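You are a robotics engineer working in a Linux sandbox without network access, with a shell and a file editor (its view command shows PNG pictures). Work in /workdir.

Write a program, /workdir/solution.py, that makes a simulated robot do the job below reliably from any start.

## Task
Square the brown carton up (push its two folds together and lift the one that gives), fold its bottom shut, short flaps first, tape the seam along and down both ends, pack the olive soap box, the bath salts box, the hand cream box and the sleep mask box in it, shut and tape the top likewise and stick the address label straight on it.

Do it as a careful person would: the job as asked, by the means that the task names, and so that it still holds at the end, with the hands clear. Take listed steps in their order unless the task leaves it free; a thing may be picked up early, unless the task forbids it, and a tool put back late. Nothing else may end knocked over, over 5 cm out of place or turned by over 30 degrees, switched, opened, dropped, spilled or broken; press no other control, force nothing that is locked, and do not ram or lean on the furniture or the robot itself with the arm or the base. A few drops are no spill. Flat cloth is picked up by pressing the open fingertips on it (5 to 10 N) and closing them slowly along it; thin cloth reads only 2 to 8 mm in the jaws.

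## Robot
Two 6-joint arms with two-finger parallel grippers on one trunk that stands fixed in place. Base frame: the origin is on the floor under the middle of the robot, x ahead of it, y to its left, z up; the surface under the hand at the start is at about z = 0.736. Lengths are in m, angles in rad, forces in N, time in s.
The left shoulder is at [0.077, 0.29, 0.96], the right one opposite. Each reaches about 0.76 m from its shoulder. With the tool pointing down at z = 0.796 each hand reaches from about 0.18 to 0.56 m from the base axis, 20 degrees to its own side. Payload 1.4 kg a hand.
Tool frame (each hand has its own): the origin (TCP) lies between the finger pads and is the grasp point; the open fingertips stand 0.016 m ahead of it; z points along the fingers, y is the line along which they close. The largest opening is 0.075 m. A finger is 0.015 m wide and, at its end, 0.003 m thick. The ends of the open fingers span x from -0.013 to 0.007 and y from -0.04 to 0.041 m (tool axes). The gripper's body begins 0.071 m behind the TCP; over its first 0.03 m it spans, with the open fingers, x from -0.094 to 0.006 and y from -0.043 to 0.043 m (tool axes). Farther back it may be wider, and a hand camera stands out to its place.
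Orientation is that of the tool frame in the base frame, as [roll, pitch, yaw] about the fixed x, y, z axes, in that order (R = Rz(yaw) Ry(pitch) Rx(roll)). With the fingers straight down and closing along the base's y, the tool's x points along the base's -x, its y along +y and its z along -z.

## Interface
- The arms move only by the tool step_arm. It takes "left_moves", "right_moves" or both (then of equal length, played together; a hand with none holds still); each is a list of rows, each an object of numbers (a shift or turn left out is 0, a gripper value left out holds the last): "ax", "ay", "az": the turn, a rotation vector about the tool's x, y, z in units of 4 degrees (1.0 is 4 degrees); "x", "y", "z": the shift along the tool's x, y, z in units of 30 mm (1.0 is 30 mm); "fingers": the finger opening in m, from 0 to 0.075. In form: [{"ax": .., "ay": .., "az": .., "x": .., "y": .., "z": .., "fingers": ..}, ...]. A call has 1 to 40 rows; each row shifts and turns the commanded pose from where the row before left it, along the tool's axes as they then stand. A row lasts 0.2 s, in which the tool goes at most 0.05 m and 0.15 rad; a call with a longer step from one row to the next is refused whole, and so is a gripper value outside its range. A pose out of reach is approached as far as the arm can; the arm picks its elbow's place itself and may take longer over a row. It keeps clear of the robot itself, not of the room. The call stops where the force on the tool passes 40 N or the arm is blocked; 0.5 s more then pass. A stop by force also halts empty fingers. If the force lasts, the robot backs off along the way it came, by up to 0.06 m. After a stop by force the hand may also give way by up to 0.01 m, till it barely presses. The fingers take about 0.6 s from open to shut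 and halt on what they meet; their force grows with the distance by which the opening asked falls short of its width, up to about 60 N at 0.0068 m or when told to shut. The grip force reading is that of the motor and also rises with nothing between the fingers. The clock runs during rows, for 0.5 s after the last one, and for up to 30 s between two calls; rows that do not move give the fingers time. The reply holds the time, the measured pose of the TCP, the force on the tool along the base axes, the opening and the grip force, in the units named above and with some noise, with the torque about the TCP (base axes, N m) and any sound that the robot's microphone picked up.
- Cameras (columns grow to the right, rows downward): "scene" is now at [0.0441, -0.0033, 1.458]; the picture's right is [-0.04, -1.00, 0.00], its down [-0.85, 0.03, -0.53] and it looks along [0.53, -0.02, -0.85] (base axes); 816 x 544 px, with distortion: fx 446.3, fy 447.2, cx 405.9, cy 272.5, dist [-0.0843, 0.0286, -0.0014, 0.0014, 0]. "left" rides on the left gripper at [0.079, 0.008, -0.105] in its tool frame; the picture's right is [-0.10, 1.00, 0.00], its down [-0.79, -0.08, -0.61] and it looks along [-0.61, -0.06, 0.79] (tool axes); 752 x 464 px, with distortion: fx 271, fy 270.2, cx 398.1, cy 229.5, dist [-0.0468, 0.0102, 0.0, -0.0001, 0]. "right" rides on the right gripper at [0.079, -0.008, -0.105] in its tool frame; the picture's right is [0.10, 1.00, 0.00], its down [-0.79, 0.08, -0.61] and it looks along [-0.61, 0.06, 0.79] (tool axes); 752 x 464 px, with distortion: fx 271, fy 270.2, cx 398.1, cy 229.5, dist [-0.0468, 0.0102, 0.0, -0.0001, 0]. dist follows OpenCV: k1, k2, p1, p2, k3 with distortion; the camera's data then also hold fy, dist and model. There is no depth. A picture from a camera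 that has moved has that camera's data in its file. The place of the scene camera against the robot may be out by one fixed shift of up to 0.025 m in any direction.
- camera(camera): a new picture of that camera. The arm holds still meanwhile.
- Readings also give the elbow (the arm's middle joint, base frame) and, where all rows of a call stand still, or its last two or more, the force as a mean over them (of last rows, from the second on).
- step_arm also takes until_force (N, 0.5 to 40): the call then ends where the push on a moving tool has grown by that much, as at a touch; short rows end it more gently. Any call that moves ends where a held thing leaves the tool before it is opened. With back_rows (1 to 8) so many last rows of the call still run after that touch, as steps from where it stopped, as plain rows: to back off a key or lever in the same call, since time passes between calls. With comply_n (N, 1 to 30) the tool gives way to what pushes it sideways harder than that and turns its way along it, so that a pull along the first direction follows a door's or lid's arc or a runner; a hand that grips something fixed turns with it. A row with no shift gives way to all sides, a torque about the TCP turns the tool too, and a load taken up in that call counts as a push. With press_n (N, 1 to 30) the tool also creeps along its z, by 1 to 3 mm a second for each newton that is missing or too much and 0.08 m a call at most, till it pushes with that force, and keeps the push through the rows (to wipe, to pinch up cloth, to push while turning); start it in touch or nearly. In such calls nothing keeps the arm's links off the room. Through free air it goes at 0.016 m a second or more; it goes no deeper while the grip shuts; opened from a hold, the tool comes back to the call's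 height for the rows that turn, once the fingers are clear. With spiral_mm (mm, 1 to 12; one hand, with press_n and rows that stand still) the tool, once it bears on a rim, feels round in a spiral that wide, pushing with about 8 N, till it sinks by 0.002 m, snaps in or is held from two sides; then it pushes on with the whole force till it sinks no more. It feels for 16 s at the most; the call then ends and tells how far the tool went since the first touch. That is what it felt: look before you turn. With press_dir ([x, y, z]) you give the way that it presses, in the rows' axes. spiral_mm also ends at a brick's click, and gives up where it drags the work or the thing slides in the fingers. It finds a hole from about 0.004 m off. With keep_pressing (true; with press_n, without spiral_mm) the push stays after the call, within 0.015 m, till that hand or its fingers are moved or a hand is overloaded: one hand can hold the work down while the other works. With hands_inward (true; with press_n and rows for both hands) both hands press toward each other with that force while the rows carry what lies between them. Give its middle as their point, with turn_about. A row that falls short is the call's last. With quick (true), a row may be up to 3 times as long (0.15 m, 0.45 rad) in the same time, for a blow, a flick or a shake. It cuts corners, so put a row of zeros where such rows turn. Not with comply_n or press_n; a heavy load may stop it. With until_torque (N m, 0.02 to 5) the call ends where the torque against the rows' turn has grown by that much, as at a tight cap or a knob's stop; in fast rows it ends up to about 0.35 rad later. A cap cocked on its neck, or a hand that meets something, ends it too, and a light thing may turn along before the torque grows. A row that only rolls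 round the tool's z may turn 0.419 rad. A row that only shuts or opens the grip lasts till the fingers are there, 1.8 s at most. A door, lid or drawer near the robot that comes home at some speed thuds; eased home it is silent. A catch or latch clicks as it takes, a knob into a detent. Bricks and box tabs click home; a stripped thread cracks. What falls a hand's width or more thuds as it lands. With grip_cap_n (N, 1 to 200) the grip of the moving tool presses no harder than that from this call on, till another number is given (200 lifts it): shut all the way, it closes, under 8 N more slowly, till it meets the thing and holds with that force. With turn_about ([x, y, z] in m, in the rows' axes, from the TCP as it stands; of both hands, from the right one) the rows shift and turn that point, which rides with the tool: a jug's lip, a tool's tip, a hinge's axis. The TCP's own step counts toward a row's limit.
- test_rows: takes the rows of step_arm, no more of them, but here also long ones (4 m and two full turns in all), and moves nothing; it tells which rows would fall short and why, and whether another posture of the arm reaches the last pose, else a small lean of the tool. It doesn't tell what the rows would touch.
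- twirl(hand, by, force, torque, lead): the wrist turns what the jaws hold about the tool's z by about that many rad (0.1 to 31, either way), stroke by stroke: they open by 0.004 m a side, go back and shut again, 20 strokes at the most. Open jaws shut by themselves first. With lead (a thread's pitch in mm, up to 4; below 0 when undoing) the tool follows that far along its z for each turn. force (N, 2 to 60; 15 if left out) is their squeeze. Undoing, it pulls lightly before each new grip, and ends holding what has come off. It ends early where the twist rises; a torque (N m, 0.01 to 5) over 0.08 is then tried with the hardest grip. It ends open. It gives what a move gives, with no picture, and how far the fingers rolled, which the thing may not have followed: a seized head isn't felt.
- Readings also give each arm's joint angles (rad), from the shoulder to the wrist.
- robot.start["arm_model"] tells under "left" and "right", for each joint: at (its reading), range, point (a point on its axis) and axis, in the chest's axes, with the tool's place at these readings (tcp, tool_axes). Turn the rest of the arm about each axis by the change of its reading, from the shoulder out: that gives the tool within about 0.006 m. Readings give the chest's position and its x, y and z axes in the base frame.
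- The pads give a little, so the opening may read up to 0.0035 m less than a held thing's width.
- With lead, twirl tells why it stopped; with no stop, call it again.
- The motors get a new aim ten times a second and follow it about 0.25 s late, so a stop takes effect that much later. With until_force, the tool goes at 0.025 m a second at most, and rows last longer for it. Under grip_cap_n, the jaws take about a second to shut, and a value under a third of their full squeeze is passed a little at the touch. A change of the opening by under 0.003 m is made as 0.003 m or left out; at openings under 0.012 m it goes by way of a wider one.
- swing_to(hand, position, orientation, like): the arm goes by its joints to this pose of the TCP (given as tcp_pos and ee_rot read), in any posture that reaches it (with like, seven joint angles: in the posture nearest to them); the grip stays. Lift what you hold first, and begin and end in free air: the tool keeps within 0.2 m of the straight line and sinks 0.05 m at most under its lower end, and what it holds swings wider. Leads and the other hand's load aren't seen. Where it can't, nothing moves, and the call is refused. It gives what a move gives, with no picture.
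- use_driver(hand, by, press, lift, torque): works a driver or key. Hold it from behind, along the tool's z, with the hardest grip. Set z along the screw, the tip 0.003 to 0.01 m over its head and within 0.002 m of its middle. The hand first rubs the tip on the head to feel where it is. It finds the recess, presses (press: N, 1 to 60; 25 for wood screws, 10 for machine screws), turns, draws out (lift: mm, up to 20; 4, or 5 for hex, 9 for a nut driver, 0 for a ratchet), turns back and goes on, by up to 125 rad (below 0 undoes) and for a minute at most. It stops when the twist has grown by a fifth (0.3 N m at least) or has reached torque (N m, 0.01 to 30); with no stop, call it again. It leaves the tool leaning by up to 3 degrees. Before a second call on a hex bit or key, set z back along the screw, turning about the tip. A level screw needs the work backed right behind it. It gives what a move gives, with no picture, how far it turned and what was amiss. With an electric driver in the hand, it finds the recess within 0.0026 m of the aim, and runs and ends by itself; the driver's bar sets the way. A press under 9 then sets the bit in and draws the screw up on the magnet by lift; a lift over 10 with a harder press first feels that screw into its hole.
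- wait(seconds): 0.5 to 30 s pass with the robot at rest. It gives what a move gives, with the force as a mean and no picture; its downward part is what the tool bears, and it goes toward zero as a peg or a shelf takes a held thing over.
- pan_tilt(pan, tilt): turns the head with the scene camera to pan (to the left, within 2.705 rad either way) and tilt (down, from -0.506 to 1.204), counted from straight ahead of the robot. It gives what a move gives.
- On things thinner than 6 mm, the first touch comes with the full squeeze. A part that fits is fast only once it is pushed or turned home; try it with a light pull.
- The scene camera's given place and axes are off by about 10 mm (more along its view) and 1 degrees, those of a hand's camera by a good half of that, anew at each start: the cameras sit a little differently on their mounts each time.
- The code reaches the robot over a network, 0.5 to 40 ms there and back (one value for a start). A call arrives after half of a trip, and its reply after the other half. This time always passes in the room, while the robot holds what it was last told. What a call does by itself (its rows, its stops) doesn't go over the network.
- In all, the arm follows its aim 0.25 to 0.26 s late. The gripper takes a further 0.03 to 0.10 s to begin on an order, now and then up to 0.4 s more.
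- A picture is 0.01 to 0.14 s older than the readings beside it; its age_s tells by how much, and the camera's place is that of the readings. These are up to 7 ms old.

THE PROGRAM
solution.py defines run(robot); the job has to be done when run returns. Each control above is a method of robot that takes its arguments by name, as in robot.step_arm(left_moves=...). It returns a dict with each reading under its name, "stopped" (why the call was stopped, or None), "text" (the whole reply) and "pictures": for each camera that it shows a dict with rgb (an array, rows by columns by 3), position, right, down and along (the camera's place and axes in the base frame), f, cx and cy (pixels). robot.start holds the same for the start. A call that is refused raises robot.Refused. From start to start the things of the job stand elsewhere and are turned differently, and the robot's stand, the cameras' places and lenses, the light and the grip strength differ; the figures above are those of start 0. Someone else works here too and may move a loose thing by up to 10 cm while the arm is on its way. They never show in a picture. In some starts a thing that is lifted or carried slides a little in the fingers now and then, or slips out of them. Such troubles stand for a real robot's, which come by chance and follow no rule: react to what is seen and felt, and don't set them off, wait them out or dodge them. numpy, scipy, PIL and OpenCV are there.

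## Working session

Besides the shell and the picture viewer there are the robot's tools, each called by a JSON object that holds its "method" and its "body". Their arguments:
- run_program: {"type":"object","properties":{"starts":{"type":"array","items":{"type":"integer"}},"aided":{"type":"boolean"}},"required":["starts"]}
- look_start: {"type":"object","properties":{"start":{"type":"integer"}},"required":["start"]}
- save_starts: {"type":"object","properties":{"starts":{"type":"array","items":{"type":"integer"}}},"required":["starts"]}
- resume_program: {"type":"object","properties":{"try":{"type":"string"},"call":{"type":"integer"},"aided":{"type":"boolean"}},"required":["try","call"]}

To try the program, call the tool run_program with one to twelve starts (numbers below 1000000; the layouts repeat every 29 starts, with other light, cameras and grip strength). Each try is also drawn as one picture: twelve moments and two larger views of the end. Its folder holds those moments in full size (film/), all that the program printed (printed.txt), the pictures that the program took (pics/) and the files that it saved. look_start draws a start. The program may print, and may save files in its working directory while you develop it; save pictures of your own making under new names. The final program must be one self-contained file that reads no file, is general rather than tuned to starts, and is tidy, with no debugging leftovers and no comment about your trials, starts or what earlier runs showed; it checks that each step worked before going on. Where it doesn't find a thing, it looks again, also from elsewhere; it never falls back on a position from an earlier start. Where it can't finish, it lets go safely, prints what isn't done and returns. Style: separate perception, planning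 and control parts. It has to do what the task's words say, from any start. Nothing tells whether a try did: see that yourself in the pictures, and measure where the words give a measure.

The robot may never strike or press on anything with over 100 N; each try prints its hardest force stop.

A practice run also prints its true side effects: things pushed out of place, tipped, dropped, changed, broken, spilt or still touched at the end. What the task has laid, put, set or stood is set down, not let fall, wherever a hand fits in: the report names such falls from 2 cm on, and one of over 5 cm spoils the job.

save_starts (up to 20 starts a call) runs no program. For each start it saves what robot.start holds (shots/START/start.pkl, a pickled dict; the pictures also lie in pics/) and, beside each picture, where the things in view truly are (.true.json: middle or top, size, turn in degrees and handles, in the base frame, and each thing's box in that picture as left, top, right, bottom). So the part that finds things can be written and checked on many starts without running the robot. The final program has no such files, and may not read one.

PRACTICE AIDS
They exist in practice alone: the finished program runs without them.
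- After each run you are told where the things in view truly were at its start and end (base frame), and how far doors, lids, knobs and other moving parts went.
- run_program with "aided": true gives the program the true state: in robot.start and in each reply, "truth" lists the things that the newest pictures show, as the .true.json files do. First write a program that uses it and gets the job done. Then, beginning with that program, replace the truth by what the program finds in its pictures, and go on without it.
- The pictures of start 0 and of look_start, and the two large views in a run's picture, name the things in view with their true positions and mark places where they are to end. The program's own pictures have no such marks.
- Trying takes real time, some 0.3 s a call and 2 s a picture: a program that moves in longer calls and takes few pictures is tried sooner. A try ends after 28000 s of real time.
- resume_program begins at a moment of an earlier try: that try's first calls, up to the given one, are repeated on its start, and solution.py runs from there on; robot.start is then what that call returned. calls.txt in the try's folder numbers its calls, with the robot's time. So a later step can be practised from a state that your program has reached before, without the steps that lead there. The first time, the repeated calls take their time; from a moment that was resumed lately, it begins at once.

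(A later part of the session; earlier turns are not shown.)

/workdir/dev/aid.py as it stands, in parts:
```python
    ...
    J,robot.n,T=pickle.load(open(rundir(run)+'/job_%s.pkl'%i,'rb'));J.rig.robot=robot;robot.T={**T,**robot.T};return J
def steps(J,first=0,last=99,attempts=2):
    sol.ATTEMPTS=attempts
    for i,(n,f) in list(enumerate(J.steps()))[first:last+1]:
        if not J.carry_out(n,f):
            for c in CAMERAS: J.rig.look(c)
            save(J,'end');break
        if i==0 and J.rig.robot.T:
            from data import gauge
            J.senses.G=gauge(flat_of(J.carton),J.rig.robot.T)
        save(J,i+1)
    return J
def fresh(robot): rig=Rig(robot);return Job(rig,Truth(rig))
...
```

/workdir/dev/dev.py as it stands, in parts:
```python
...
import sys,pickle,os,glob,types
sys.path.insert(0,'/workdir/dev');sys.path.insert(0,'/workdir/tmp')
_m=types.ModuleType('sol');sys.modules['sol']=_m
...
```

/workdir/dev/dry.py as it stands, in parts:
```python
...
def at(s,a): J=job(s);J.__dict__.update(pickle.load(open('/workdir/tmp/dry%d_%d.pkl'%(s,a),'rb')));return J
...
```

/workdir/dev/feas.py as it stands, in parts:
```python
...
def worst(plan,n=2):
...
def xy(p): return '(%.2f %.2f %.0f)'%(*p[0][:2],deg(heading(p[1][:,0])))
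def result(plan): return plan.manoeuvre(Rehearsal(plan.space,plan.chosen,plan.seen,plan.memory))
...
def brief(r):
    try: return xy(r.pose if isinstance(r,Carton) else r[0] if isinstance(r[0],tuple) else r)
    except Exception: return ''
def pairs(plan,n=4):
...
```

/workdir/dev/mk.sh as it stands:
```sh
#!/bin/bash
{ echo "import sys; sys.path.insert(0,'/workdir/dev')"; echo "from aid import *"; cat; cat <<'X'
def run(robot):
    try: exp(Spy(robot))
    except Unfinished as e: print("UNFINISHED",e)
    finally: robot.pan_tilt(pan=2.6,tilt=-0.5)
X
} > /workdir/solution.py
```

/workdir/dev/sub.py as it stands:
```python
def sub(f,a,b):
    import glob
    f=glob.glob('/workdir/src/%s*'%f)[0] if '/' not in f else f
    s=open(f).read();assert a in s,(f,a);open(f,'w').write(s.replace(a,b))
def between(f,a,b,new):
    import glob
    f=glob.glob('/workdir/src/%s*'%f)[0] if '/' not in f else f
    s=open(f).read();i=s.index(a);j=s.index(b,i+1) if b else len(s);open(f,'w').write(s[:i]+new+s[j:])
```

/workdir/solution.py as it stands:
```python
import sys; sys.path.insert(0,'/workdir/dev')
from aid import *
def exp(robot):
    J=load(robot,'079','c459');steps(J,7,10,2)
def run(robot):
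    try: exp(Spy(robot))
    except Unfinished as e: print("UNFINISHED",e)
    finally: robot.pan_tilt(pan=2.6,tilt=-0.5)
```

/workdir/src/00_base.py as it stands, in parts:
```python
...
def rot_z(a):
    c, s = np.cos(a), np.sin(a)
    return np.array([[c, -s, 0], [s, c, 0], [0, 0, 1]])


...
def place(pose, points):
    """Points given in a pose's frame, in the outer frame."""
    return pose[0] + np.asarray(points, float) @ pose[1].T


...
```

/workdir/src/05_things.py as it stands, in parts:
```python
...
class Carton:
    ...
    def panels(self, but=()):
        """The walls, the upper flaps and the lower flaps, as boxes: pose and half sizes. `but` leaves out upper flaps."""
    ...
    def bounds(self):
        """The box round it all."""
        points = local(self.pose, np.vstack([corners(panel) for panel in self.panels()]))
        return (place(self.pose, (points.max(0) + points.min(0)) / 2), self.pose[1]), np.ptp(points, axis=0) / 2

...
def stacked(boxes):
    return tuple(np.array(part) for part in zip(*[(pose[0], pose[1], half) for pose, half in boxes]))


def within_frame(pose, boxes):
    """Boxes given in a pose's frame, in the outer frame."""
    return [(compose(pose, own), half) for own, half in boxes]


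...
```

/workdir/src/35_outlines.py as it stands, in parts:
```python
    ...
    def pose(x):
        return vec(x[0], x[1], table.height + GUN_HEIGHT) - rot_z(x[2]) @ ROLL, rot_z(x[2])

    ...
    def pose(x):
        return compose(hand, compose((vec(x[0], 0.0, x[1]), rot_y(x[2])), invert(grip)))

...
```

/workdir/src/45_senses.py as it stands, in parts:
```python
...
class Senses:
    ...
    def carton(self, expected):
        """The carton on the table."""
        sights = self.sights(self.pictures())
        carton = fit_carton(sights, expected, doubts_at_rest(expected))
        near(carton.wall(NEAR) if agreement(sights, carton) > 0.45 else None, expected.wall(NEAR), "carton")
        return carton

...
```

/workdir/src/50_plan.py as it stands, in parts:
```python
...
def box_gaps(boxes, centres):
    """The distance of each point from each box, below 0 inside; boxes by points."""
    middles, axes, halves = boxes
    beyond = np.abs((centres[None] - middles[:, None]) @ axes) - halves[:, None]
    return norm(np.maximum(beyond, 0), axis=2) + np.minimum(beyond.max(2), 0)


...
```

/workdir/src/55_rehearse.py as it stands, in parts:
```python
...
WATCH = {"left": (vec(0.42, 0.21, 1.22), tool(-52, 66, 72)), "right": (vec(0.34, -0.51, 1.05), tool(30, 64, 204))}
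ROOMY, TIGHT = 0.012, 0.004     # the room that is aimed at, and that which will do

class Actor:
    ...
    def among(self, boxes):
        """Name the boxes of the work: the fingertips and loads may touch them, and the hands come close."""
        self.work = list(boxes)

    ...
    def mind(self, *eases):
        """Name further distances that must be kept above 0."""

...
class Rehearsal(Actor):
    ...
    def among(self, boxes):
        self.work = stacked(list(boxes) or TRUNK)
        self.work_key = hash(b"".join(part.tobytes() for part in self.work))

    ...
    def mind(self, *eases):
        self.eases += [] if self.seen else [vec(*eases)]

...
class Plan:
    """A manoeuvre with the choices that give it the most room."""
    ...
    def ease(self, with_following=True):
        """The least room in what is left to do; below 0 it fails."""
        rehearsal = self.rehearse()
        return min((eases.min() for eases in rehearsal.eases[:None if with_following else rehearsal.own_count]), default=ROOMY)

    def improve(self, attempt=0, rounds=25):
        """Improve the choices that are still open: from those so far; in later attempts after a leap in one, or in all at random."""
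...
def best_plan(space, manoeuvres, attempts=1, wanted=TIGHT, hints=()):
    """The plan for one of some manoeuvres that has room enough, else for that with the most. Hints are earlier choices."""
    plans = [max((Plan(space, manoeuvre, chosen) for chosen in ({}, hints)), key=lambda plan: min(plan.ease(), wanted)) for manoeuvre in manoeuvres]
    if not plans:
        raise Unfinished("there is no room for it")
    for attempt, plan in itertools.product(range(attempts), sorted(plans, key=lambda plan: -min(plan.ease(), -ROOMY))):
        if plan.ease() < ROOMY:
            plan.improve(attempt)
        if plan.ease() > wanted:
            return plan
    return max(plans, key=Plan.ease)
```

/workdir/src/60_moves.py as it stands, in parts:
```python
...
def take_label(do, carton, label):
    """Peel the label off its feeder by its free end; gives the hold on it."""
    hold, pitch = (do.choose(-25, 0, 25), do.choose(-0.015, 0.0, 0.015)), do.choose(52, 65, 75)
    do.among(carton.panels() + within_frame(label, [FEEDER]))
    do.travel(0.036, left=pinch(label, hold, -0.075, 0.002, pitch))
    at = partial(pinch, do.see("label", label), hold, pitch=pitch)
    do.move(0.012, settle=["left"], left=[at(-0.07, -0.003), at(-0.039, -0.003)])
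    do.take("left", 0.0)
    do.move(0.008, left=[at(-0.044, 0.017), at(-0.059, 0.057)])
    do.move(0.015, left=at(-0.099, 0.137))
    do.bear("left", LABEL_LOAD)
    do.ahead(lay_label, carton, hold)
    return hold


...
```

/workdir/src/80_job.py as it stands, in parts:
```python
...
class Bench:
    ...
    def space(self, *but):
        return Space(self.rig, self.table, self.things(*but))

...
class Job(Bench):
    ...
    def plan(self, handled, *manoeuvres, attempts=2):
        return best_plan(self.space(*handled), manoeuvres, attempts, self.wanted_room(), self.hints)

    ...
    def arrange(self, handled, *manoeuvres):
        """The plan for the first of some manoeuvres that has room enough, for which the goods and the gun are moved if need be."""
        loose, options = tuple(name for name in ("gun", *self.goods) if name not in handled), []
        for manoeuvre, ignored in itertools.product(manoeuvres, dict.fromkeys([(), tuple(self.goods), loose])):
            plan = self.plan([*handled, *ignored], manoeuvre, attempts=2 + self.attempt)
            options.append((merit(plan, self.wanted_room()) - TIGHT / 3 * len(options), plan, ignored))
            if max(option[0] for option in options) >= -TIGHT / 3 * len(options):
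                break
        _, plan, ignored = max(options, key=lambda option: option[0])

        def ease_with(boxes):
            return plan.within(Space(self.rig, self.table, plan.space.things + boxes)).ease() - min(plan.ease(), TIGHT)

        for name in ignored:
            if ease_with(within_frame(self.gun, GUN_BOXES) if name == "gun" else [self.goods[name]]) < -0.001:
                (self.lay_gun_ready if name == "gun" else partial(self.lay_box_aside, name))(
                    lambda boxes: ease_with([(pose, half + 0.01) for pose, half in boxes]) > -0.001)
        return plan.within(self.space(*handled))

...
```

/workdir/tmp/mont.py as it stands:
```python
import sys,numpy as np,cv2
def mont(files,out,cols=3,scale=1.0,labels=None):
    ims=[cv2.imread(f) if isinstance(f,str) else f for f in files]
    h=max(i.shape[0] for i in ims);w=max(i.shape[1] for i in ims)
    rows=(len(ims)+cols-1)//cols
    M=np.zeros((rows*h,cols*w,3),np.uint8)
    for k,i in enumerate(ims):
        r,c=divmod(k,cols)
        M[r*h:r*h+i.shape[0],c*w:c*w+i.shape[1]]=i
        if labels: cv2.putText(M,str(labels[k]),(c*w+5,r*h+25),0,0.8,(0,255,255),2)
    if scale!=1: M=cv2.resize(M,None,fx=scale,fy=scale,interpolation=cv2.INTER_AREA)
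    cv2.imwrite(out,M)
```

```bash
cd /workdir && for i in $(seq 57); do pgrep -f dev/dry.py >/dev/null || break; sleep 10; done; tail -n +14 tmp/dry.txt | cut -c1-140
```

```text
6 ok sim 878 cpu 43 move_gun*2 move_box*4
7 ok sim 883 cpu 68 move_gun*2 shift_flat*1 move_box*3
8 ok sim 855 cpu 65 move_gun*2 shift_open*1 move_box*2
10 ok sim 872 cpu 58 move_gun*2 shift_flat*1 shift_shut*1 move_box*2
9 FAIL 9 sticking the label on: the left arm has no free way sim 948 cpu 96 move_gun*1 shift_flat*1 shift_open*1 shift_shut*1 move_box*6
    tuck(0.36 -0.24 -97) -3 fold_flaps:282 r.J6, 4 fold_flaps:286 r.J6 [2s]
    shift_shut(0.41 -0.15 -74) -2 take_label:624 l.work, -1 take_label:622 l.work [4s]
    take_label -2 take_label:624 l.work, -1 take_label:622 l.work [1s]
11 ok sim 909 cpu 61 move_gun*2 move_box*4
12 ok sim 880 cpu 89 move_gun*2 move_box*4
13 ok sim 908 cpu 55 move_gun*2 shift_flat*1 move_box*4
14 ok sim 866 cpu 42 move_gun*2 move_box*4
15 ok sim 851 cpu 43 move_gun*2 shift_shut*1 move_box*2
16 ok sim 883 cpu 49 move_gun*2 move_box*4
    take_label 1 lay_label:656 arms, 1 lay_label:655 r.J4 [1s]
    lay_label 1 lay_label:656 arms, 1 lay_label:655 r.J4 [0s]
18 ok sim 915 cpu 62 move_gun*2 move_box*6
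17 ok sim 955 cpu 95 move_gun*2 shift_flat*1 shift_shut*1 move_box*5
    shift_shut(0.41 -0.14 -81) -2 take_label:622 l.work, -1 take_label:624 l.work [5s]
    take_label -2 take_label:622 l.work, -1 take_label:624 l.work [1s]
19 ok sim 875 cpu 50 move_gun*2 shift_open*1 move_box*3
20 ok sim 923 cpu 58 move_gun*2 shift_open*1 move_box*5
21 ok sim 869 cpu 46 move_gun*2 move_box*4
22 ok sim 882 cpu 59 move_gun*2 move_box*4
    tuck(0.38 -0.24 -96) -0 fold_flaps:282 r.J6 [3s]
    fold(0.42 -0.16 -56) 0 fold_flaps:282 r.J6 [7s]
23 ok sim 870 cpu 59 move_gun*2 move_box*4
24 ok sim 889 cpu 55 move_gun*2 move_box*4
    take_label -1 lay_label:655 r.J4, 3 lay_label:661 arms [1s]
25 ok sim 858 cpu 43 move_gun*2 move_box*3
26 ok sim 851 cpu 41 move_gun*2 move_box*3
27 ok sim 908 cpu 83 move_gun*2 shift_flat*1 shift_open*1 move_box*2
    tuck(0.37 -0.26 -96) -2 fold_flaps:282 r.J6 [3s]
28 ok sim 925 cpu 74 move_gun*2 shift_open*1 move_box*4
    tuck(0.39 -0.25 -96) -4 fold_flaps:282 r.J6, 2 fold_flaps:286 r.J6 [4s]
```

```bash
cd /workdir && cat > tmp/e.py <<'E'
import sys;sys.path.insert(0,'/workdir/dev')
from sub import *
sub('55','''        if plan.ease() < ROOMY:
            plan.improve(attempt)''','''        if (HOPELESS if attempt else -np.inf) < plan.ease() < ROOMY:
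            plan.improve(attempt)''')
sub('55','''ROOMY, TIGHT = 0.012, 0.004     # the room that is aimed at, and that which will do''','''ROOMY, TIGHT, HOPELESS = 0.012, 0.004, -0.035     # the room that is aimed at, that which will do, and that which is given up''')
sub('80','attempts=2 + self.attempt)','attempts=3 + self.attempt)')
E
python3 tmp/e.py; cat dev/dev.py | head -60; python3 dev/dry.py "[9,17]" 9 10 -v | cut -c1-150
```

```text
import os;os.environ['OPENBLAS_NUM_THREADS']='1'
"dev helpers: all of src plus logging, truth, snapshots"
import sys,pickle,os,glob,types
sys.path.insert(0,'/workdir/dev');sys.path.insert(0,'/workdir/tmp')
_m=types.ModuleType('sol');sys.modules['sol']=_m
for _f in sorted(glob.glob('/workdir/src/*.py')): exec(compile(open(_f).read(),_f,'exec'),_m.__dict__)
from sol import *
import sol
from mont import mont
np.set_printoptions(precision=4,suppress=True,linewidth=190)
class Spy:
    def __init__(s,robot): s.robot=robot;s.start=robot.start;s.Refused=robot.Refused;s.n=0;s.T={};s.now={};s.note(robot.start)
    def note(s,r):
        s.now={t['name']:t for t in r.get('truth') or []};s.T.update(s.now)
    def __getattr__(s,name):
        def f(**kw):
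            s.n+=1;r=getattr(s.robot,name)(**kw);s.note(r)
            ex=[l for l in r['text'].split('\n') if not l.startswith(('t:','left_','right_','chest','head','taken','stops so far')) and 'joints allow' not in l]
            if ex: print('  #%d'%s.n,' | '.join(ex)[:300])
            return r
        return f
_look=Rig.look
def look(s,name='scene'):
    v=_look(s,name);v.truth=dict(s.robot.now);v.n=s.robot.n;v.aim=dict(s.aim)
    d=dict(v.__dict__);pickle.dump(d,open('view_%04d.pkl'%s.robot.n,'wb'));return v
Rig.look=look
def show(rig,*hands,tag=''):
    print('#%d %s'%(rig.robot.n,tag),' | '.join('%s %s lag%s a%s P%s w%.1f'%(h[0],np.round(rig.where(h),3),np.round(rig.lag(h)*1000).astype(int),np.round(deg(turn_of(rig.pose(h)[1]@rig.aim[h][1].T))).astype(int),np.round(rig.push(h)).astype(int),rig.width(h)*1000) for h in hands or HANDS))
def state(rig,cam='scene',extra=()):
    T=rig.look(cam).truth if cam else rig.robot.now
    c=T.get('brown carton',{})
    print('   #%d CARTON'%rig.robot.n,c.get('centre'),c.get('yaw'),c.get('tilt'),' '.join('%s=%g'%(''.join(w[0] for w in k.split()[2:]),v['now']) for k,v in sorted(T.items()) if 'now' in v and abs(v['now'])>.5),*[(k,T[k]['centre'],T[k]['yaw'],T[k]['tilt']) for k in extra if k in T])
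    return T
def snap(rig,name,obj=None):
    r=rig.robot;rig.robot=None;rd=rig.reading;rig.reading={k:v for k,v in rd.items() if k!='pictures'}
    pickle.dump((rig,obj,r.n,r.T),open('snap_%s.pkl'%name,'wb'));rig.robot=r;print('SNAP',name,'call',r.n)
def rundir(run): return sorted(glob.glob('/workdir/runs/%s*'%run))[0]
def restore(robot,run,name):
    rig,obj,n,T=pickle.load(open(rundir(run)+'/snap_%s.pkl'%name,'rb'));rig.robot=robot;robot.n=n;rig.load={h:l if isinstance(l,Load) else Load() for h,l in rig.load.items()};robot.T={**T,**robot.T};return rig,obj
def loadview(f):
    v=View.__new__(View);v.__dict__.update(pickle.load(open(f,'rb')));return v
def views(run): return [loadview(f) for f in sorted(glob.glob(rundir(run)+'/view_*.pkl'))]
def view(run,n): return loadview(rundir(run)+'/view_%04d.pkl'%n)
def bgr(v,g=.75): return (255*(v.rgb[:,:,::-1]/255.)**g).astype(np.uint8).copy()
def out(im): cv2.imwrite('/workdir/tmp/m0.png',im)
def true_flat(T):
    c=T['brown carton inside'];R=rot_z(rad(c['yaw']));p=np.array(c['top'])+R@[.08,.0443,0];p[2]=c['top'][2]-.084;return p,R
def tpose(t): return vec(*t['centre']),rot_z(rad(t['yaw']))
WN=['front','right','back','left']
def true_carton(T,guess=None,quiet=True):
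    "Carton (UPPER = named bottom) from the truth entries"
    ang=[rad(T['brown carton %s wall'%n]['now']) if n!='back' else np.pi-rad(T['brown carton back wall']['now']) for n in WN[1:] if 'brown carton %s wall'%n in T]
    c=Carton((np.zeros(3),np.eye(3)),ang[0] if ang else (guess.angle if guess else SQUARE),None if guess is None else guess.flaps);A=[];B=[]
    names=['brown carton']+['brown carton %s wall'%n for n in WN[1:]]+['brown carton %s %s flap'%(n,e) for e in('bottom','top') for n in WN]
    for i,n in enumerate(names[4:]):
        if n in T: c.flaps[i//4,i%4]=rad(T[n]['now'])
    def fit():
        A=[];B=[]
        for i,(n,p) in enumerate(zip(names,c.panels())):
            if n in T:
17 ok sim 955 cpu 10 move_gun*1 shift_shut*1
    shift_shut(0.41 -0.14 -81) -2 take_label:622 l.work, -1 take_label:624 l.work [7s]
    take_label -2 take_label:622 l.work, -1 take_label:624 l.work [1s]
    lay_label 12 lay_label:656 arms [0s]
    smooth_label 46 smooth_label:671 r.work [0s]
    move_gun(0.45 -0.61 4) 12 lay_gun:350 r.table [0s]
9 ok sim 1047 cpu 10 move_gun*1 shift_shut*1
    shift_shut(0.40 -0.15 -74) -2 take_label:624 l.work, -1 take_label:622 l.work [7s]
    take_label -2 take_label:624 l.work, -1 take_label:622 l.work [1s]
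    lay_label 11 lay_label:662 l.J6 [0s]
    smooth_label 37 smooth_label:669 r.J6 [0s]
    move_gun(0.43 -0.56 -20) 11 take_gun:340 r.reach [0s]
```

```bash
cd /workdir && cat > tmp/l1.py <<'E'
import sys;sys.path.insert(0,'/workdir/dev')
from dry import *
def f(s):
    J=at(s,9)
    c=J.carton.at((vec(.4,-.26,J.carton.pose[0][2]),rot_z(rad(-80))))
    p=J.plan(['carton','label'],partial(take_label,carton=c,label=J.label))
    print(s,xy(J.carton.pose),xy(J.label),worst(p,4),pairs(p))
    p=Plan(J.space('carton','label'),partial(shift_shut,carton=J.carton,following=partial(take_label,label=J.label)))
    ls=sol.least_squares
    def l2(f,x0,**k): r=ls(f,x0,**k);print('   ',np.round(x0[:3],2),np.round(r.x[:3],2),round(r.cost,1),r.nfev);return r
    sol.least_squares=l2
    for a in range(4): p.improve(a);print(s,a,brief(result(p)),worst(p,4),pairs(p,2))
f(9);
E
python3 tmp/l1.py
```

```text
9 (0.42 -0.16 -55) (0.57 -0.02 19) 7 lay_label:662 l.J6 ['ball20 box3 1', 'ball20 box7 3']
    [1.38 1.5  1.44] [1.36 1.51 1.47] 19.7 12
9 0 (0.41 -0.16 -77) -6 take_label:622 l.work, -5 take_label:626 l.work, -1 take_label:624 l.work, 4 slide:43 fit ['ball17 box6 -15', 'ball18 box6 -15']
    [1.36 1.51 1.47] [1.34 1.52 1.51] 11.6 6
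9 1 (0.41 -0.15 -74) -2 take_label:624 l.work, -1 take_label:622 l.work ['ball17 box7 -13', 'ball18 box7 -13']
    [1.39 1.39 1.4 ] [1.31 1.54 1.51] 11.5 10
9 2 (0.40 -0.15 -74) -2 take_label:624 l.work, -1 take_label:622 l.work ['ball17 box2 -13', 'ball17 box7 -13']
    [1.1  1.54 1.51] [1.06 1.36 1.41] 0.4 9
9 3 (0.32 -0.20 -82) 10 take_label:622 l.work ['ball26 box2 2', 'ball26 box6 3']
```

```bash
cd /workdir && cat > tmp/e.py <<'E'
import sys;sys.path.insert(0,'/workdir/dev')
from sub import *
sub('60','''    do.among(carton.panels() + within_frame(label, [FEEDER]))
''','''    do.mind(0.25 * (box_gaps(stacked([carton.bounds()]), place(label, [(-0.13, -0.03, 0.0)])).min() - 0.05))
    do.among(carton.panels() + within_frame(label, [FEEDER]))
''')
sub('/workdir/dev/aid.py','''def steps(J,first=0,last=99,attempts=2):
''','''def quiet():
    "everything goes to log.txt; only troubles are printed"
    import builtins;P=builtins.print
    def pr(*a,**k):
        if 'file' in k: return P(*a,**k)
        t=' '.join(map(str,a))
        with open('log.txt','a') as f: P(t,file=f)
        if t.startswith(('Trouble','UNFIN','The label')): P(t[:130])
    builtins.print=pr
def steps(J,first=0,last=99,attempts=2):
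''')
E
python3 tmp/e.py; python3 dev/dry.py "[9,17,3,28,4,16]" 9 10 | cut -c1-150
dev/mk.sh <<'E'
def exp(robot):
    quiet();steps(fresh(robot),attempts=4)
E
df -h /workdir | tail -1; du -sh runs
```

```text
17 ok sim 956 cpu 8 move_gun*1 shift_shut*1
9 ok sim 1045 cpu 8 move_gun*1 shift_shut*1
3 ok sim 906 cpu 7 move_gun*1 shift_shut*1
28 ok sim 952 cpu 8 move_gun*1 shift_shut*1
16 ok sim 883 cpu 3 move_gun*1
    take_label 1 lay_label:657 arms, 1 lay_label:656 r.J4 [2s]
    lay_label 1 lay_label:657 arms, 1 lay_label:656 r.J4 [1s]
4 ok sim 921 cpu 8 move_gun*1 shift_shut*1
/dev/vda        252G  7.6G   74G  10% /
4.3G	runs
```

{"method": "run_program", "body": {"starts": [0,2,9,12,20,27], "aided": true}}

```text
start 0: the program ran to its end; ended at 544 s after 372 calls; force stops 0; side effects: none; picture: runs/081_start0/film.png
truly, at the start (base frame, m): brown carton middle [0.432, -0.17, 0.738], turned -104.0 degrees; olive soap box middle [0.35, 0.076, 0.752], turned 108.0 degrees; brown carton inside top [0.389, -0.159, 0.82], turned -104.0 degrees; bath salts box middle [0.347, 0.195, 0.757], turned -50.0 degrees; hand cream box middle [0.48, 0.068, 0.752], turned -93.0 degrees; sleep mask box middle [0.474, 0.229, 0.75], turned -176.0 degrees; address label middle [0.607, 0.041, 0.811], turned -107.0 degrees; brown carton left bottom flap middle [0.355, -0.119, 0.745], turned to 0.0 degrees (shut 90.0, open 0.0); brown carton front bottom flap middle [0.343, -0.148, 0.738], turned to 0.0 degrees (shut 90.0, open 0.0); brown carton left wall middle [0.439, -0.14, 0.745], turned to 2.0 degrees (shut 90.0, open 0.0); brown carton back bottom flap middle [0.305, -0.303, 0.747], turned to 0.0 degrees (shut 90.0, open 0.0); brown carton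 back wall middle [0.394, -0.325, 0.747], turned to 178.0 degrees (shut 90.0, open 0.0); brown carton left top flap middle [0.524, -0.161, 0.745], turned to 0.0 degrees (shut 90.0, open 0.0); brown carton front top flap middle [0.521, -0.192, 0.738], turned to 0.0 degrees (shut 90.0, open 0.0); brown carton back top flap middle [0.482, -0.347, 0.747], turned to 0.0 degrees (shut 90.0, open 0.0); twine spool middle [0.457, 0.327, 0.778], turned -95.0 degrees
truly, at the end (base frame, m): brown carton middle [0.328, -0.207, 0.868], turned 1.0 degrees; bath salts box middle [0.347, 0.195, 0.757], turned -50.0 degrees; hand cream box middle [0.433, 0.145, 0.752], turned -158.0 degrees; address label middle [0.607, 0.041, 0.811], turned -107.0 degrees; brown carton front bottom flap middle [0.328, -0.206, 0.959], turned to 0.3 degrees (shut 90.0, open 0.0); red tape gun middle [0.456, -0.562, 0.765], turned 37.0 degrees; brown carton back bottom flap middle [0.409, -0.064, 0.959], turned to -1.3 degrees (shut 90.0, open 0.0); note pad middle [0.351, -0.738, 0.742], turned -103.0 degrees; brown carton left bottom flap middle [0.254, -0.134, 0.955], turned to -5.1 degrees (shut 90.0, open 0.0); brown carton front top flap middle [0.328, -0.206, 0.776], turned to 0.8 degrees (shut 90.0, open 0.0); brown carton right bottom flap middle [0.481, -0.136, 0.955], turned to -0.9 degrees (shut 90.0, open 0.0); brown carton left wall middle [0.257, -0.136, 0.868], turned to 58.9 degrees (shut 90.0, open 0.0); brown carton right wall middle [0.48, -0.135, 0.868], turned to 58.9 degrees (shut 90.0, open 0.0); toilet roll middle [0.579, -0.768, 0.784], turned -65.0 degrees; brown carton back wall middle [0.409, -0.065, 0.868], turned to 121.1 degrees (shut 90.0, open 0.0)
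truly, parts that move: brown carton left bottom flap turns from 90 (shut) to 0 (open) degrees: 0 at the start, -37 to 2.2 on the way, -5.1 at the end; brown carton front bottom flap turns from 90 (shut) to 0 (open) degrees: 0 at the start, 0 to 0.3 on the way, 0.3 at the end; brown carton left wall turns from 90 (shut) to 0 (open) degrees: 2 at the start, 2 to 130.9 on the way, 58.9 at the end; brown carton back bottom flap turns from 90 (shut) to 0 (open) degrees: 0 at the start, -1.5 to 0 on the way, -1.3 at the end; brown carton back wall turns from 90 (shut) to 0 (open) degrees: 178 at the start, 49.1 to 178 on the way, 121.1 at the end; brown carton left top flap turns from 90 (shut) to 0 (open) degrees: 0 at the start, -0.4 to 0 on the way, -0.4 at the end; brown carton front top flap turns from 90 (shut) to 0 (open) degrees: 0 at the start, 0 to 1.7 on the way, 0.8 at the end; brown carton back top flap turns from 90 (shut) to 0 (open) degrees: 0 at the start, 0 to 0.3 on the way, 0.3 at the end
/workdir/dev/dev.py:65: UserWarning: Optimal rotation is not uniquely or poorly defined for the given sets of vectors.
  R=Rotation.align_vectors(B-B.mean(0),A-A.mean(0))[0].as_matrix();P=(B.mean(0)-R@A.mean(0),R)
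Trouble with squaring the carton up: it has stayed flat.
Trouble with squaring the carton up: it has stayed flat.
Trouble with shutting and taping the bottom: the left hand has slipped or is caught.
Trouble with shutting and taping the bottom: the left hand has slipped or is caught.
Trouble with shutting and taping the bottom: the arms have no room for it.
Trouble with shutting and taping the bottom: the arms have no room for it.

start 2: the program ran to its end; ended at 641 s after 432 calls; force stops 0; side effects: none; picture: runs/081_start2/film.png
truly, at the start (base frame, m): brown carton middle [0.534, -0.117, 0.742], turned -97.0 degrees; olive soap box middle [0.438, 0.153, 0.756], turned 140.0 degrees; brown carton inside top [0.489, -0.112, 0.824], turned -97.0 degrees; bath salts box middle [0.462, 0.265, 0.761], turned -42.0 degrees; hand cream box middle [0.529, 0.102, 0.756], turned -77.0 degrees; sleep mask box middle [0.625, 0.31, 0.754], turned -54.0 degrees; address label middle [0.644, 0.173, 0.816], turned -111.0 degrees; brown carton left bottom flap middle [0.451, -0.077, 0.749], turned to 0.0 degrees (shut 90.0, open 0.0); brown carton front bottom flap middle [0.443, -0.106, 0.742], turned to 0.0 degrees (shut 90.0, open 0.0); twine spool middle [0.523, 0.396, 0.783], turned -86.0 degrees; brown carton back bottom flap middle [0.423, -0.265, 0.752], turned to 0.0 degrees (shut 90.0, open 0.0); brown carton left wall middle [0.537, -0.087, 0.749], turned to 2.0 degrees (shut 90.0, open 0.0); brown carton right bottom flap middle [0.423, -0.295, 0.745], turned to -0.0 degrees (shut 90.0, open 0.0); label feeder middle [0.668, 0.164, 0.778], turned -111.0 degrees; brown carton back wall middle [0.514, -0.276, 0.752], turned to 178.0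 degrees (shut 90.0, open 0.0); brown carton left top flap middle [0.624, -0.098, 0.749], turned to 0.0 degrees (shut 90.0, open 0.0)
truly, at the end (base frame, m): brown carton middle [0.418, -0.159, 0.872], turned -36.0 degrees; olive soap box middle [0.438, 0.153, 0.756], turned 140.0 degrees; red tape gun middle [0.462, -0.593, 0.769], turned 40.0 degrees; brown carton front bottom flap middle [0.418, -0.159, 0.963], turned to 0.5 degrees (shut 90.0, open 0.0); brown carton left bottom flap middle [0.402, -0.056, 0.959], turned to -5.4 degrees (shut 90.0, open 0.0); brown carton right bottom flap middle [0.582, -0.193, 0.959], turned to 1.5 degrees (shut 90.0, open 0.0); note pad middle [0.588, -0.672, 0.747], turned -94.0 degrees; brown carton back bottom flap middle [0.568, -0.093, 0.963], turned to -1.3 degrees (shut 90.0, open 0.0); brown carton right wall middle [0.583, -0.194, 0.872], turned to 59.0 degrees (shut 90.0, open 0.0); brown carton front top flap middle [0.418, -0.16, 0.781], turned to -1.0 degrees (shut 90.0, open 0.0); brown carton left wall middle [0.404, -0.06, 0.872], turned to 59.0 degrees (shut 90.0, open 0.0)
truly, parts that move: brown carton left bottom flap turns from 90 (shut) to 0 (open) degrees: 0 at the start, -43 to 3 on the way, -5.4 at the end; brown carton front bottom flap turns from 90 (shut) to 0 (open) degrees: 0 at the start, 0 to 1.2 on the way, 0.5 at the end; brown carton back bottom flap turns from 90 (shut) to 0 (open) degrees: 0 at the start, -1.5 to 0 on the way, -1.3 at the end; brown carton left wall turns from 90 (shut) to 0 (open) degrees: 2 at the start, 2 to 129.1 on the way, 59 at the end; brown carton right bottom flap turns from 90 (shut) to 0 (open) degrees: -0 at the start, -5.5 to 1.6 on the way, 1.5 at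 the end; brown carton back wall turns from 90 (shut) to 0 (open) degrees: 178 at the start, 50.9 to 178 on the way, 121 at the end; brown carton left top flap turns from 90 (shut) to 0 (open) degrees: 0 at the start, -1 to 0.2 on the way, -0.8 at the end; brown carton front top flap turns from 90 (shut) to 0 (open) degrees: 0 at the start, -1.1 to 1.3 on the way, -1 at the end
Trouble with squaring the carton up: it has stayed flat.
Trouble with squaring the carton up: it has stayed flat.
Trouble with squaring the carton up: an arm was stopped: stopped in row 2 (left hand): the held thing left the tool; the commanded
Trouble with shutting and taping the bottom: the arms have no room for it.
Trouble with shutting and taping the bottom: the arms have no room for it.
Trouble with shutting and taping the bottom: the left hand has slipped or is caught.
Trouble with shutting and taping the bottom: the arms have no room for it.

start 9: the program ran to its end; ended at 558 s after 312 calls; force stops 1, the hardest at 40 N; side effects: twine was pushed out of place; picture: runs/081_start9/film.png
truly, at the start (base frame, m): brown carton middle [0.384, -0.274, 0.75], turned 0.0 degrees; olive soap box middle [0.365, -0.052, 0.763], turned 88.0 degrees; brown carton inside top [0.384, -0.319, 0.832], turned 0.0 degrees; bath salts box middle [0.329, 0.107, 0.768], turned -108.0 degrees; hand cream box middle [0.44, -0.069, 0.763], turned 71.0 degrees; sleep mask box middle [0.442, 0.129, 0.761], turned -167.0 degrees; address label middle [0.563, -0.021, 0.824], turned -71.0 degrees; brown carton left wall middle [0.354, -0.274, 0.757], turned to 2.0 degrees (shut 90.0, open 0.0); brown carton left bottom flap middle [0.354, -0.362, 0.757], turned to 0.0 degrees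 (shut 90.0, open 0.0); brown carton front bottom flap middle [0.384, -0.365, 0.75], turned to 0.0 degrees (shut 90.0, open 0.0); brown carton left top flap middle [0.354, -0.187, 0.757], turned to 0.0 degrees (shut 90.0, open 0.0); brown carton front top flap middle [0.384, -0.183, 0.75], turned to 0.0 degrees (shut 90.0, open 0.0); twine spool middle [0.421, 0.229, 0.791], turned -93.0 degrees; brown carton back wall middle [0.544, -0.274, 0.76], turned to 178.0 degrees (shut 90.0, open 0.0); brown carton back bottom flap middle [0.544, -0.365, 0.76], turned to 0.0 degrees (shut 90.0, open 0.0); brown carton back top flap middle [0.544, -0.183, 0.76], turned to 0.0 degrees (shut 90.0, open 0.0)
truly, at the end (base frame, m): brown carton middle [0.416, -0.181, 0.75], turned -87.0 degrees; olive soap box middle [0.341, -0.006, 0.763], turned 91.0 degrees; brown carton inside top [0.371, -0.183, 0.832], turned -87.0 degrees; bath salts box middle [0.329, 0.107, 0.768], turned -108.0 degrees; hand cream box middle [0.363, 0.242, 0.763], turned -2.0 degrees; sleep mask box middle [0.442, 0.129, 0.761], turned -167.0 degrees; address label middle [0.563, -0.021, 0.824], turned -71.0 degrees; red tape gun middle [0.443, -0.634, 0.777], turned 31.0 degrees; brown carton back bottom flap middle [0.332, -0.345, 0.76], turned to 0.0 degrees (shut 90.0, open 0.0); brown carton right wall middle [0.425, -0.371, 0.753], turned to 2.0 degrees (shut 90.0, open 0.0); brown carton back wall middle [0.423, -0.341, 0.76], turned to 178.0 degrees (shut 90.0, open 0.0); brown carton right top flap middle [0.512, -0.367, 0.753], turned to 0.1 degrees (shut 90.0, open 0.0); brown carton back top flap middle [0.514, -0.337, 0.76], turned to 0.0 degrees (shut 90.0, open 0.0); twine spool middle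 [0.41, 0.298, 0.791], turned -144.0 degrees; note pad middle [0.346, -0.838, 0.755], turned -101.0 degrees; brown carton front bottom flap middle [0.324, -0.186, 0.75], turned to 0.0 degrees (shut 90.0, open 0.0)
truly, parts that move: brown carton left wall turns from 90 (shut) to 0 (open) degrees: 2 at the start, 2 to 2 on the way, 2 at the end; brown carton left bottom flap turns from 90 (shut) to 0 (open) degrees: 0 at the start, 0 to 0 on the way, 0 at the end; brown carton front bottom flap turns from 90 (shut) to 0 (open) degrees: 0 at the start, 0 to 0 on the way, 0 at the end; brown carton left top flap turns from 90 (shut) to 0 (open) degrees: 0 at the start, 0 to 0 on the way, 0 at the end; brown carton front top flap turns from 90 (shut) to 0 (open) degrees: 0 at the start, 0 to 0 on the way, 0 at the end; brown carton back wall turns from 90 (shut) to 0 (open) degrees: 178 at the start, 178 to 178 on the way, 178 at the end; brown carton back bottom flap turns from 90 (shut) to 0 (open) degrees: 0 at the start, 0 to 0 on the way, 0 at the end; brown carton back top flap turns from 90 (shut) to 0 (open) degrees: 0 at the start, 0 to 0 on the way, 0 at the end
Trouble with finding the things: the hands' cameras do not see the flat carton.
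Trouble with squaring the carton up: an arm was stopped: stopped in row 4 (left hand): the force on the tool passed its limit at 4
Trouble with squaring the carton up: the left hand has slipped or is caught.
Trouble with squaring the carton up: the olive soap box is not where it was.
Trouble with squaring the carton up: it has stayed flat.

start 12: the program ran to its end; ended at 332 s after 240 calls; force stops 0; side effects: none; picture: runs/081_start12/film.png
truly, at the start (base frame, m): brown carton middle [0.518, -0.205, 0.743], turned -80.0 degrees; olive soap box middle [0.456, 0.074, 0.755], turned -109.0 degrees; brown carton inside top [0.474, -0.213, 0.825], turned -80.0 degrees; bath salts box middle [0.54, 0.114, 0.76], turned -69.0 degrees; hand cream box middle [0.59, -0.002, 0.755], turned 124.0 degrees; sleep mask box middle [0.748, 0.125, 0.754], turned 137.0 degrees; address label middle [0.729, -0.009, 0.816], turned -117.0 degrees; brown carton left bottom flap middle [0.427, -0.191, 0.75], turned to 0.0 degrees (shut 90.0, open 0.0); brown carton front bottom flap middle [0.428, -0.221, 0.743], turned to 0.0 degrees (shut 90.0, open 0.0); brown carton left wall middle [0.513, -0.175, 0.75], turned to 2.0 degrees (shut 90.0, open 0.0); brown carton back bottom flap middle [0.457, -0.379, 0.752], turned to 0.0 degrees (shut 90.0, open 0.0); brown carton left top flap middle [0.599, -0.16, 0.75], turned to 0.0 degrees (shut 90.0, open 0.0); brown carton front top flap middle [0.608, -0.189, 0.743], turned to 0.0 degrees (shut 90.0, open 0.0); twine spool middle [0.573, 0.273, 0.786], turned -94.0 degrees; brown carton back wall middle [0.547, -0.362, 0.752], turned to 178.0 degrees (shut 90.0, open 0.0)
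truly, at the end (base frame, m): brown carton middle [0.524, -0.195, 0.743], turned -81.0 degrees; olive soap box middle [0.456, 0.074, 0.755], turned -109.0 degrees; brown carton inside top [0.48, -0.202, 0.825], turned -81.0 degrees; bath salts box middle [0.54, 0.114, 0.76], turned -69.0 degrees; hand cream box middle [0.59, 0.0, 0.755], turned 125.0 degrees; sleep mask box middle [0.748, 0.125, 0.754], turned 137.0 degrees; address label middle [0.729, -0.009, 0.816], turned -117.0 degrees; red tape gun middle [0.466, -0.623, 0.77], turned 31.0 degrees; brown carton back bottom flap middle [0.459, -0.367, 0.752], turned to 0.0 degrees (shut 90.0, open 0.0); brown carton back wall middle [0.549, -0.353, 0.752], turned to 178.0 degrees (shut 90.0, open 0.0); note pad middle [0.487, -0.794, 0.747], turned -102.0 degrees; brown carton front bottom flap middle [0.434, -0.209, 0.743], turned to -0.0 degrees (shut 90.0, open 0.0)
truly, parts that move: brown carton left bottom flap turns from 90 (shut) to 0 (open) degrees: 0 at the start, 0 to 0 on the way, 0 at the end; brown carton front bottom flap turns from 90 (shut) to 0 (open) degrees: 0 at the start, 0 to 0 on the way, -0 at the end; brown carton left wall turns from 90 (shut) to 0 (open) degrees: 2 at the start, 2 to 2 on the way, 2 at the end; brown carton back bottom flap turns from 90 (shut) to 0 (open) degrees: 0 at the start, 0 to 0 on the way, 0 at the end; brown carton left top flap turns from 90 (shut) to 0 (open) degrees: 0 at the start, 0 to 0 on the way, 0 at the end; brown carton front top flap turns from 90 (shut) to 0 (open) degrees: 0 at the start, 0 to 0.1 on the way, 0.1 at the end; brown carton back wall turns from 90 (shut) to 0 (open) degrees: 178 at the start, 178 to 178 on the way, 178 at the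 end; brown carton back top flap turns from 90 (shut) to 0 (open) degrees: 0 at the start, 0 to 0 on the way, 0 at the end
Trouble with squaring the carton up: it has stayed flat.
Trouble with squaring the carton up: it has stayed flat.
Trouble with squaring the carton up: the left hand has slipped or is caught.
Trouble with squaring the carton up: it has stayed flat.

start 20: the program ran to its end; ended at 1332 s after 826 calls; force stops 0; side effects: none; picture: runs/081_start20/film.png
truly, at the start (base frame, m): brown carton middle [0.466, -0.139, 0.736], turned -92.0 degrees; olive soap box middle [0.479, 0.021, 0.749], turned 20.0 degrees; brown carton inside top [0.421, -0.137, 0.818], turned -92.0 degrees; bath salts box middle [0.316, 0.156, 0.754], turned -100.0 degrees; hand cream box middle [0.355, 0.241, 0.749], turned -4.0 degrees; sleep mask box middle [0.496, 0.174, 0.747], turned -123.0 degrees; address label middle [0.588, 0.067, 0.809], turned -92.0 degrees; brown carton front bottom flap middle [0.374, -0.136, 0.736], turned to 0.0 degrees (shut 90.0, open 0.0); brown carton left bottom flap middle [0.379, -0.106, 0.743], turned to 0.0 degrees (shut 90.0, open 0.0); brown carton back bottom flap middle [0.369, -0.295, 0.745], turned to 0.0 degrees (shut 90.0, open 0.0); brown carton left wall middle [0.467, -0.109, 0.743], turned to 2.0 degrees (shut 90.0, open 0.0); brown carton back wall middle [0.46, -0.299, 0.745], turned to 178.0 degrees (shut 90.0, open 0.0); twine spool middle [0.461, 0.322, 0.781], turned -92.0 degrees; brown carton left top flap middle [0.554, -0.112, 0.743], turned to 0.0 degrees (shut 90.0, open 0.0); brown carton front top flap middle [0.557, -0.142, 0.736], turned to 0.0 degrees (shut 90.0, open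 0.0); brown carton back top flap middle [0.551, -0.302, 0.745], turned to 0.0 degrees (shut 90.0, open 0.0)
truly, at the end (base frame, m): brown carton middle [0.515, -0.102, 0.787], turned -55.0 degrees; address label middle [0.588, 0.067, 0.809], turned -92.0 degrees; red tape gun middle [0.541, -0.581, 0.763], turned 28.0 degrees; brown carton left top flap middle [0.408, -0.09, 0.833], turned to 90.0 degrees (shut 90.0, open 0.0); brown carton left wall middle [0.385, -0.057, 0.787], turned to 89.2 degrees (shut 90.0, open 0.0); note pad middle [0.415, -0.747, 0.74], turned -100.0 degrees; brown carton back top flap middle [0.415, -0.173, 0.837], turned to 90.2 degrees (shut 90.0, open 0.0); brown carton front top flap middle [0.482, -0.125, 0.837], turned to 90.3 degrees (shut 90.0, open 0.0); toilet roll middle [0.645, -0.765, 0.784], turned -62.0 degrees; brown carton back wall middle [0.382, -0.196, 0.787], turned to 90.8 degrees (shut 90.0, open 0.0); label feeder middle [0.614, 0.066, 0.772], turned -92.0 degrees
truly, parts that move: brown carton front bottom flap turns from 90 (shut) to 0 (open) degrees: 0 at the start, -1.7 to 90.3 on the way, 90 at the end; brown carton left bottom flap turns from 90 (shut) to 0 (open) degrees: 0 at the start, -40.8 to 136.5 on the way, 89.7 at the end; brown carton back bottom flap turns from 90 (shut) to 0 (open) degrees: 0 at the start, -3.1 to 90.3 on the way, 90 at the end; brown carton left wall turns from 90 (shut) to 0 (open) degrees: 2 at the start, 2 to 135 on the way, 89.2 at the end; brown carton back wall turns from 90 (shut) to 0 (open) degrees: 178 at the start, 45 to 178 on the way, 90.8 at the end; brown carton left top flap turns from 90 (shut) to 0 (open) degrees: 0 at the start, -0.5 to 124.1 on the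 way, 90 at the end; brown carton front top flap turns from 90 (shut) to 0 (open) degrees: 0 at the start, -1.5 to 90.3 on the way, 90.3 at the end; brown carton back top flap turns from 90 (shut) to 0 (open) degrees: 0 at the start, -0.4 to 90.3 on the way, 90.2 at the end
/workdir/dev/dev.py:65: UserWarning: Optimal rotation is not uniquely or poorly defined for the given sets of vectors.
  R=Rotation.align_vectors(B-B.mean(0),A-A.mean(0))[0].as_matrix();P=(B.mean(0)-R@A.mean(0),R)
Trouble with squaring the carton up: the left hand has slipped or is caught.
Trouble with shutting and taping the top: the left hand has slipped or is caught.
Trouble with shutting and taping the top: the tape does not hold all the way.
Trouble with shutting and taping the top: the left hand has slipped or is caught.
Trouble with shutting and taping the top: the left hand has slipped or is caught.

start 27: the program ran to its end; ended at 735 s after 424 calls; force stops 0; side effects: supply carton back bottom is still touched; picture: runs/081_start27/film.png
truly, at the start (base frame, m): brown carton middle [0.491, -0.218, 0.735], turned -114.0 degrees; olive soap box middle [0.293, 0.009, 0.75], turned -36.0 degrees; brown carton inside top [0.45, -0.2, 0.817], turned -114.0 degrees; bath salts box middle [0.297, 0.198, 0.755], turned 178.0 degrees; hand cream box middle [0.438, 0.024, 0.75], turned -84.0 degrees; sleep mask box middle [0.428, 0.132, 0.747], turned 9.0 degrees; address label middle [0.547, 0.047, 0.809], turned -119.0 degrees; brown carton back bottom flap middle [0.343, -0.328, 0.745], turned to 0.0 degrees (shut 90.0, open 0.0); brown carton front bottom flap middle [0.407, -0.181, 0.735], turned to 0.0 degrees (shut 90.0, open 0.0); brown carton left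 bottom flap middle [0.422, -0.155, 0.742], turned to 0.0 degrees (shut 90.0, open 0.0); twine spool middle [0.396, 0.257, 0.779], turned -91.0 degrees; brown carton back wall middle [0.427, -0.364, 0.745], turned to 178.0 degrees (shut 90.0, open 0.0); brown carton left wall middle [0.503, -0.19, 0.742], turned to 2.0 degrees (shut 90.0, open 0.0); brown carton back top flap middle [0.511, -0.401, 0.745], turned to 0.0 degrees (shut 90.0, open 0.0); brown carton front top flap middle [0.574, -0.254, 0.735], turned to 0.0 degrees (shut 90.0, open 0.0); brown carton left top flap middle [0.583, -0.225, 0.742], turned to 0.0 degrees (shut 90.0, open 0.0)
truly, at the end (base frame, m): brown carton middle [0.346, -0.209, 0.865], turned 7.0 degrees; olive soap box middle [0.301, 0.121, 0.75], turned 170.0 degrees; bath salts box middle [0.297, 0.198, 0.755], turned 178.0 degrees; hand cream box middle [0.303, 0.282, 0.75], turned 129.0 degrees; sleep mask box middle [0.428, 0.132, 0.747], turned 9.0 degrees; address label middle [0.547, 0.047, 0.809], turned -119.0 degrees; brown carton left bottom flap middle [0.269, -0.147, 0.952], turned to -7.2 degrees (shut 90.0, open 0.0); brown carton right wall middle [0.496, -0.125, 0.865], turned to 53.9 degrees (shut 90.0, open 0.0); brown carton back bottom flap middle [0.423, -0.066, 0.956], turned to -0.5 degrees (shut 90.0, open 0.0); brown carton right bottom flap middle [0.496, -0.126, 0.952], turned to -1.3 degrees (shut 90.0, open 0.0); brown carton right top flap middle [0.495, -0.125, 0.777], turned to 1.1 degrees (shut 90.0, open 0.0); brown carton front bottom flap middle [0.346, -0.209, 0.956], turned to 0.7 degrees (shut 90.0, open 0.0); brown carton left wall middle [0.274, -0.15, 0.865], turned to 53.9 degrees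 (shut 90.0, open 0.0); brown carton front top flap middle [0.346, -0.208, 0.774], turned to 1.0 degrees (shut 90.0, open 0.0); brown carton back wall middle [0.423, -0.066, 0.865], turned to 126.1 degrees (shut 90.0, open 0.0); brown carton back top flap middle [0.423, -0.066, 0.774], turned to 0.2 degrees (shut 90.0, open 0.0)
truly, parts that move: brown carton back bottom flap turns from 90 (shut) to 0 (open) degrees: 0 at the start, -5.3 to 1.9 on the way, -0.5 at the end; brown carton front bottom flap turns from 90 (shut) to 0 (open) degrees: 0 at the start, 0 to 0.9 on the way, 0.7 at the end; brown carton left bottom flap turns from 90 (shut) to 0 (open) degrees: 0 at the start, -39.5 to 1.1 on the way, -7.2 at the end; brown carton back wall turns from 90 (shut) to 0 (open) degrees: 178 at the start, 46.9 to 178 on the way, 126.1 at the end; brown carton left wall turns from 90 (shut) to 0 (open) degrees: 2 at the start, 2 to 133.1 on the way, 53.9 at the end; brown carton back top flap turns from 90 (shut) to 0 (open) degrees: 0 at the start, -0.3 to 0.2 on the way, 0.2 at the end; brown carton front top flap turns from 90 (shut) to 0 (open) degrees: 0 at the start, 0 to 2 on the way, 1 at the end; brown carton left top flap turns from 90 (shut) to 0 (open) degrees: 0 at the start, -1.2 to 3 on the way, -0.8 at the end
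/workdir/dev/dev.py:65: UserWarning: Optimal rotation is not uniquely or poorly defined for the given sets of vectors.
  R=Rotation.align_vectors(B-B.mean(0),A-A.mean(0))[0].as_matrix();P=(B.mean(0)-R@A.mean(0),R)
Trouble with squaring the carton up: it has stayed flat.
Trouble with squaring the carton up: an arm was stopped: stopped in row 2 (left hand): the held thing left the tool; the commanded
Trouble with squaring the carton up: an arm was stopped: stopped in row 6 (left hand): the held thing left the tool; the commanded
Trouble with shutting and taping the bottom: the left hand has slipped or is caught.
Trouble with shutting and taping the bottom: the arms have no room for it.
Trouble with shutting and taping the bottom: the arms have no room for it.
Trouble with shutting and taping the bottom: the left hand has slipped or is caught.
```

```bash
cd /workdir; ls runs | tail -7; for s in 0 12; do echo "--- $s"; cut -c1-170 runs/081_start$s/log.txt; done; cat tmp/t1.py | head -30
```

```text
080_start14
081_start0
081_start12
081_start2
081_start20
081_start27
081_start9
--- 0
== step 1 at call 54 t 98 cpu 14
> #54 open_up (0.42 -0.24 -104) 
Trouble with squaring the carton up: it has stayed flat.
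> #101 open_up (0.42 -0.22 -104) 
Trouble with squaring the carton up: it has stayed flat.
> #150 move_box (0.33 0.30 62) 
> #169 move_box (0.43 0.14 22) 
> #191 open_up (0.42 -0.21 -105) 
> #220 stand_up (0.37 -0.14 -90) 
== step 2 at call 260 t 378 cpu 49
> #260 move_gun (0.45 -0.56 36) 
> #277 shift_open (0.41 -0.12 -86) 
Trouble with shutting and taping the bottom: the left hand has slipped or is caught.
> #312 shift_open (0.39 -0.14 -89) 
Trouble with shutting and taping the bottom: the left hand has slipped or is caught.
> #347 shift_open (0.40 -0.17 -106) -91 carry:452 r.J4, -89 carry:449 r.J4
Trouble with shutting and taping the bottom: the arms have no room for it.
> #368 shift_open (0.41 -0.14 -101) -91 carry:452 r.J4, -89 carry:449 r.J4
Trouble with shutting and taping the bottom: the arms have no room for it.
== step end at call 371 t 501 cpu 121
--- 12
== step 1 at call 54 t 98 cpu 14
> #54 open_up (0.53 -0.26 -80) -0 open_up:106 r.things, 1 open_up:105 r.things
#78 find carton d[-5 -6 -6] r[-1 0 1] th-2 up[-1 0 0 0] lo[0 0 0 0] ERR d[3 -6 -6] r[-1 0 1] th-4 up[-1 0 0 0] lo[0 0 0 0] ag0.81
Trouble with squaring the carton up: it has stayed flat.
#81 find carton d[0 -1 0] r[0 0 0] th-1 up[-1 -1 1 0] lo[0 0 0 0] ERR d[3 -7 -6] r[-1 0 2] th-3 up[-1 0 1 0] lo[0 0 0 0] ag0.82
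#90 find box d[-1 -3 0] r[0 0 4] ERR d[0 -5 0] r[0 0 5]
#99 find label d[3 -4 -2] r[0 0 -4] ERR d[1 -3 -2] r[0 0 -5]
> #99 move_gun (0.47 -0.62 31) 
> #115 open_up (0.54 -0.25 -80) 
Trouble with squaring the carton up: it has stayed flat.
#155 find box d[0 -1 0] r[0 0 0] ERR d[0 -5 0] r[0 0 4]
> #164 open_up (0.54 -0.24 -80) 
Trouble with squaring the carton up: the left hand has slipped or is caught.
#190 find carton d[34 -1 0] r[0 -1 0] th-0 up[-1 -1 0 0] lo[0 0 0 0] ERR d[4 -9 -6] r[-1 0 1] th-2 up[-1 -1 0 0] lo[0 0 0 0] ag0.85
#199 find box d[0 0 0] r[0 0 0] ERR d[0 -5 0] r[0 0 4]
> #208 open_up (0.54 -0.27 -81) 
Trouble with squaring the carton up: it has stayed flat.
== step end at call 239 t 329 cpu 53
import sys;sys.path.insert(0,'/workdir/dev')
from tk import *
def one(a):
    f,d=a
    P=pictures(f,d)[:3];S=[CartonSight(p,p.tb) for p in P];e,t=d['expected'],d['true'];t0=time.process_time()
    if d['sense']=='hanging': g=fit_carton(S,e,doubts(0.006, 0.006, 6, 6, 10, (1, 1, 1, 6)),lambda c:c.flap(LEFT))
    elif d.get('find'): g=find_carton(S,[e]+ways_to_rest(e,table_of(os.path.dirname(f)).height),doubts_at_rest)
    else: g=fit_carton(S,e,doubts_at_rest(e))
    return '%s %s %.0f>%s/%.2f'%(f.split('start')[-1][:-4].replace('/sense_0',' '),d['sense'][0]+'f'*d.get('find',0),cdist_(e,t),'%.0f %.2f'%(cdist_(g,t),agreement(S,g)) if g else None,agreement(S,t))
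if __name__=='__main__': print(' | '.join(pmap(one,looks(sys.argv[1:]))))
```

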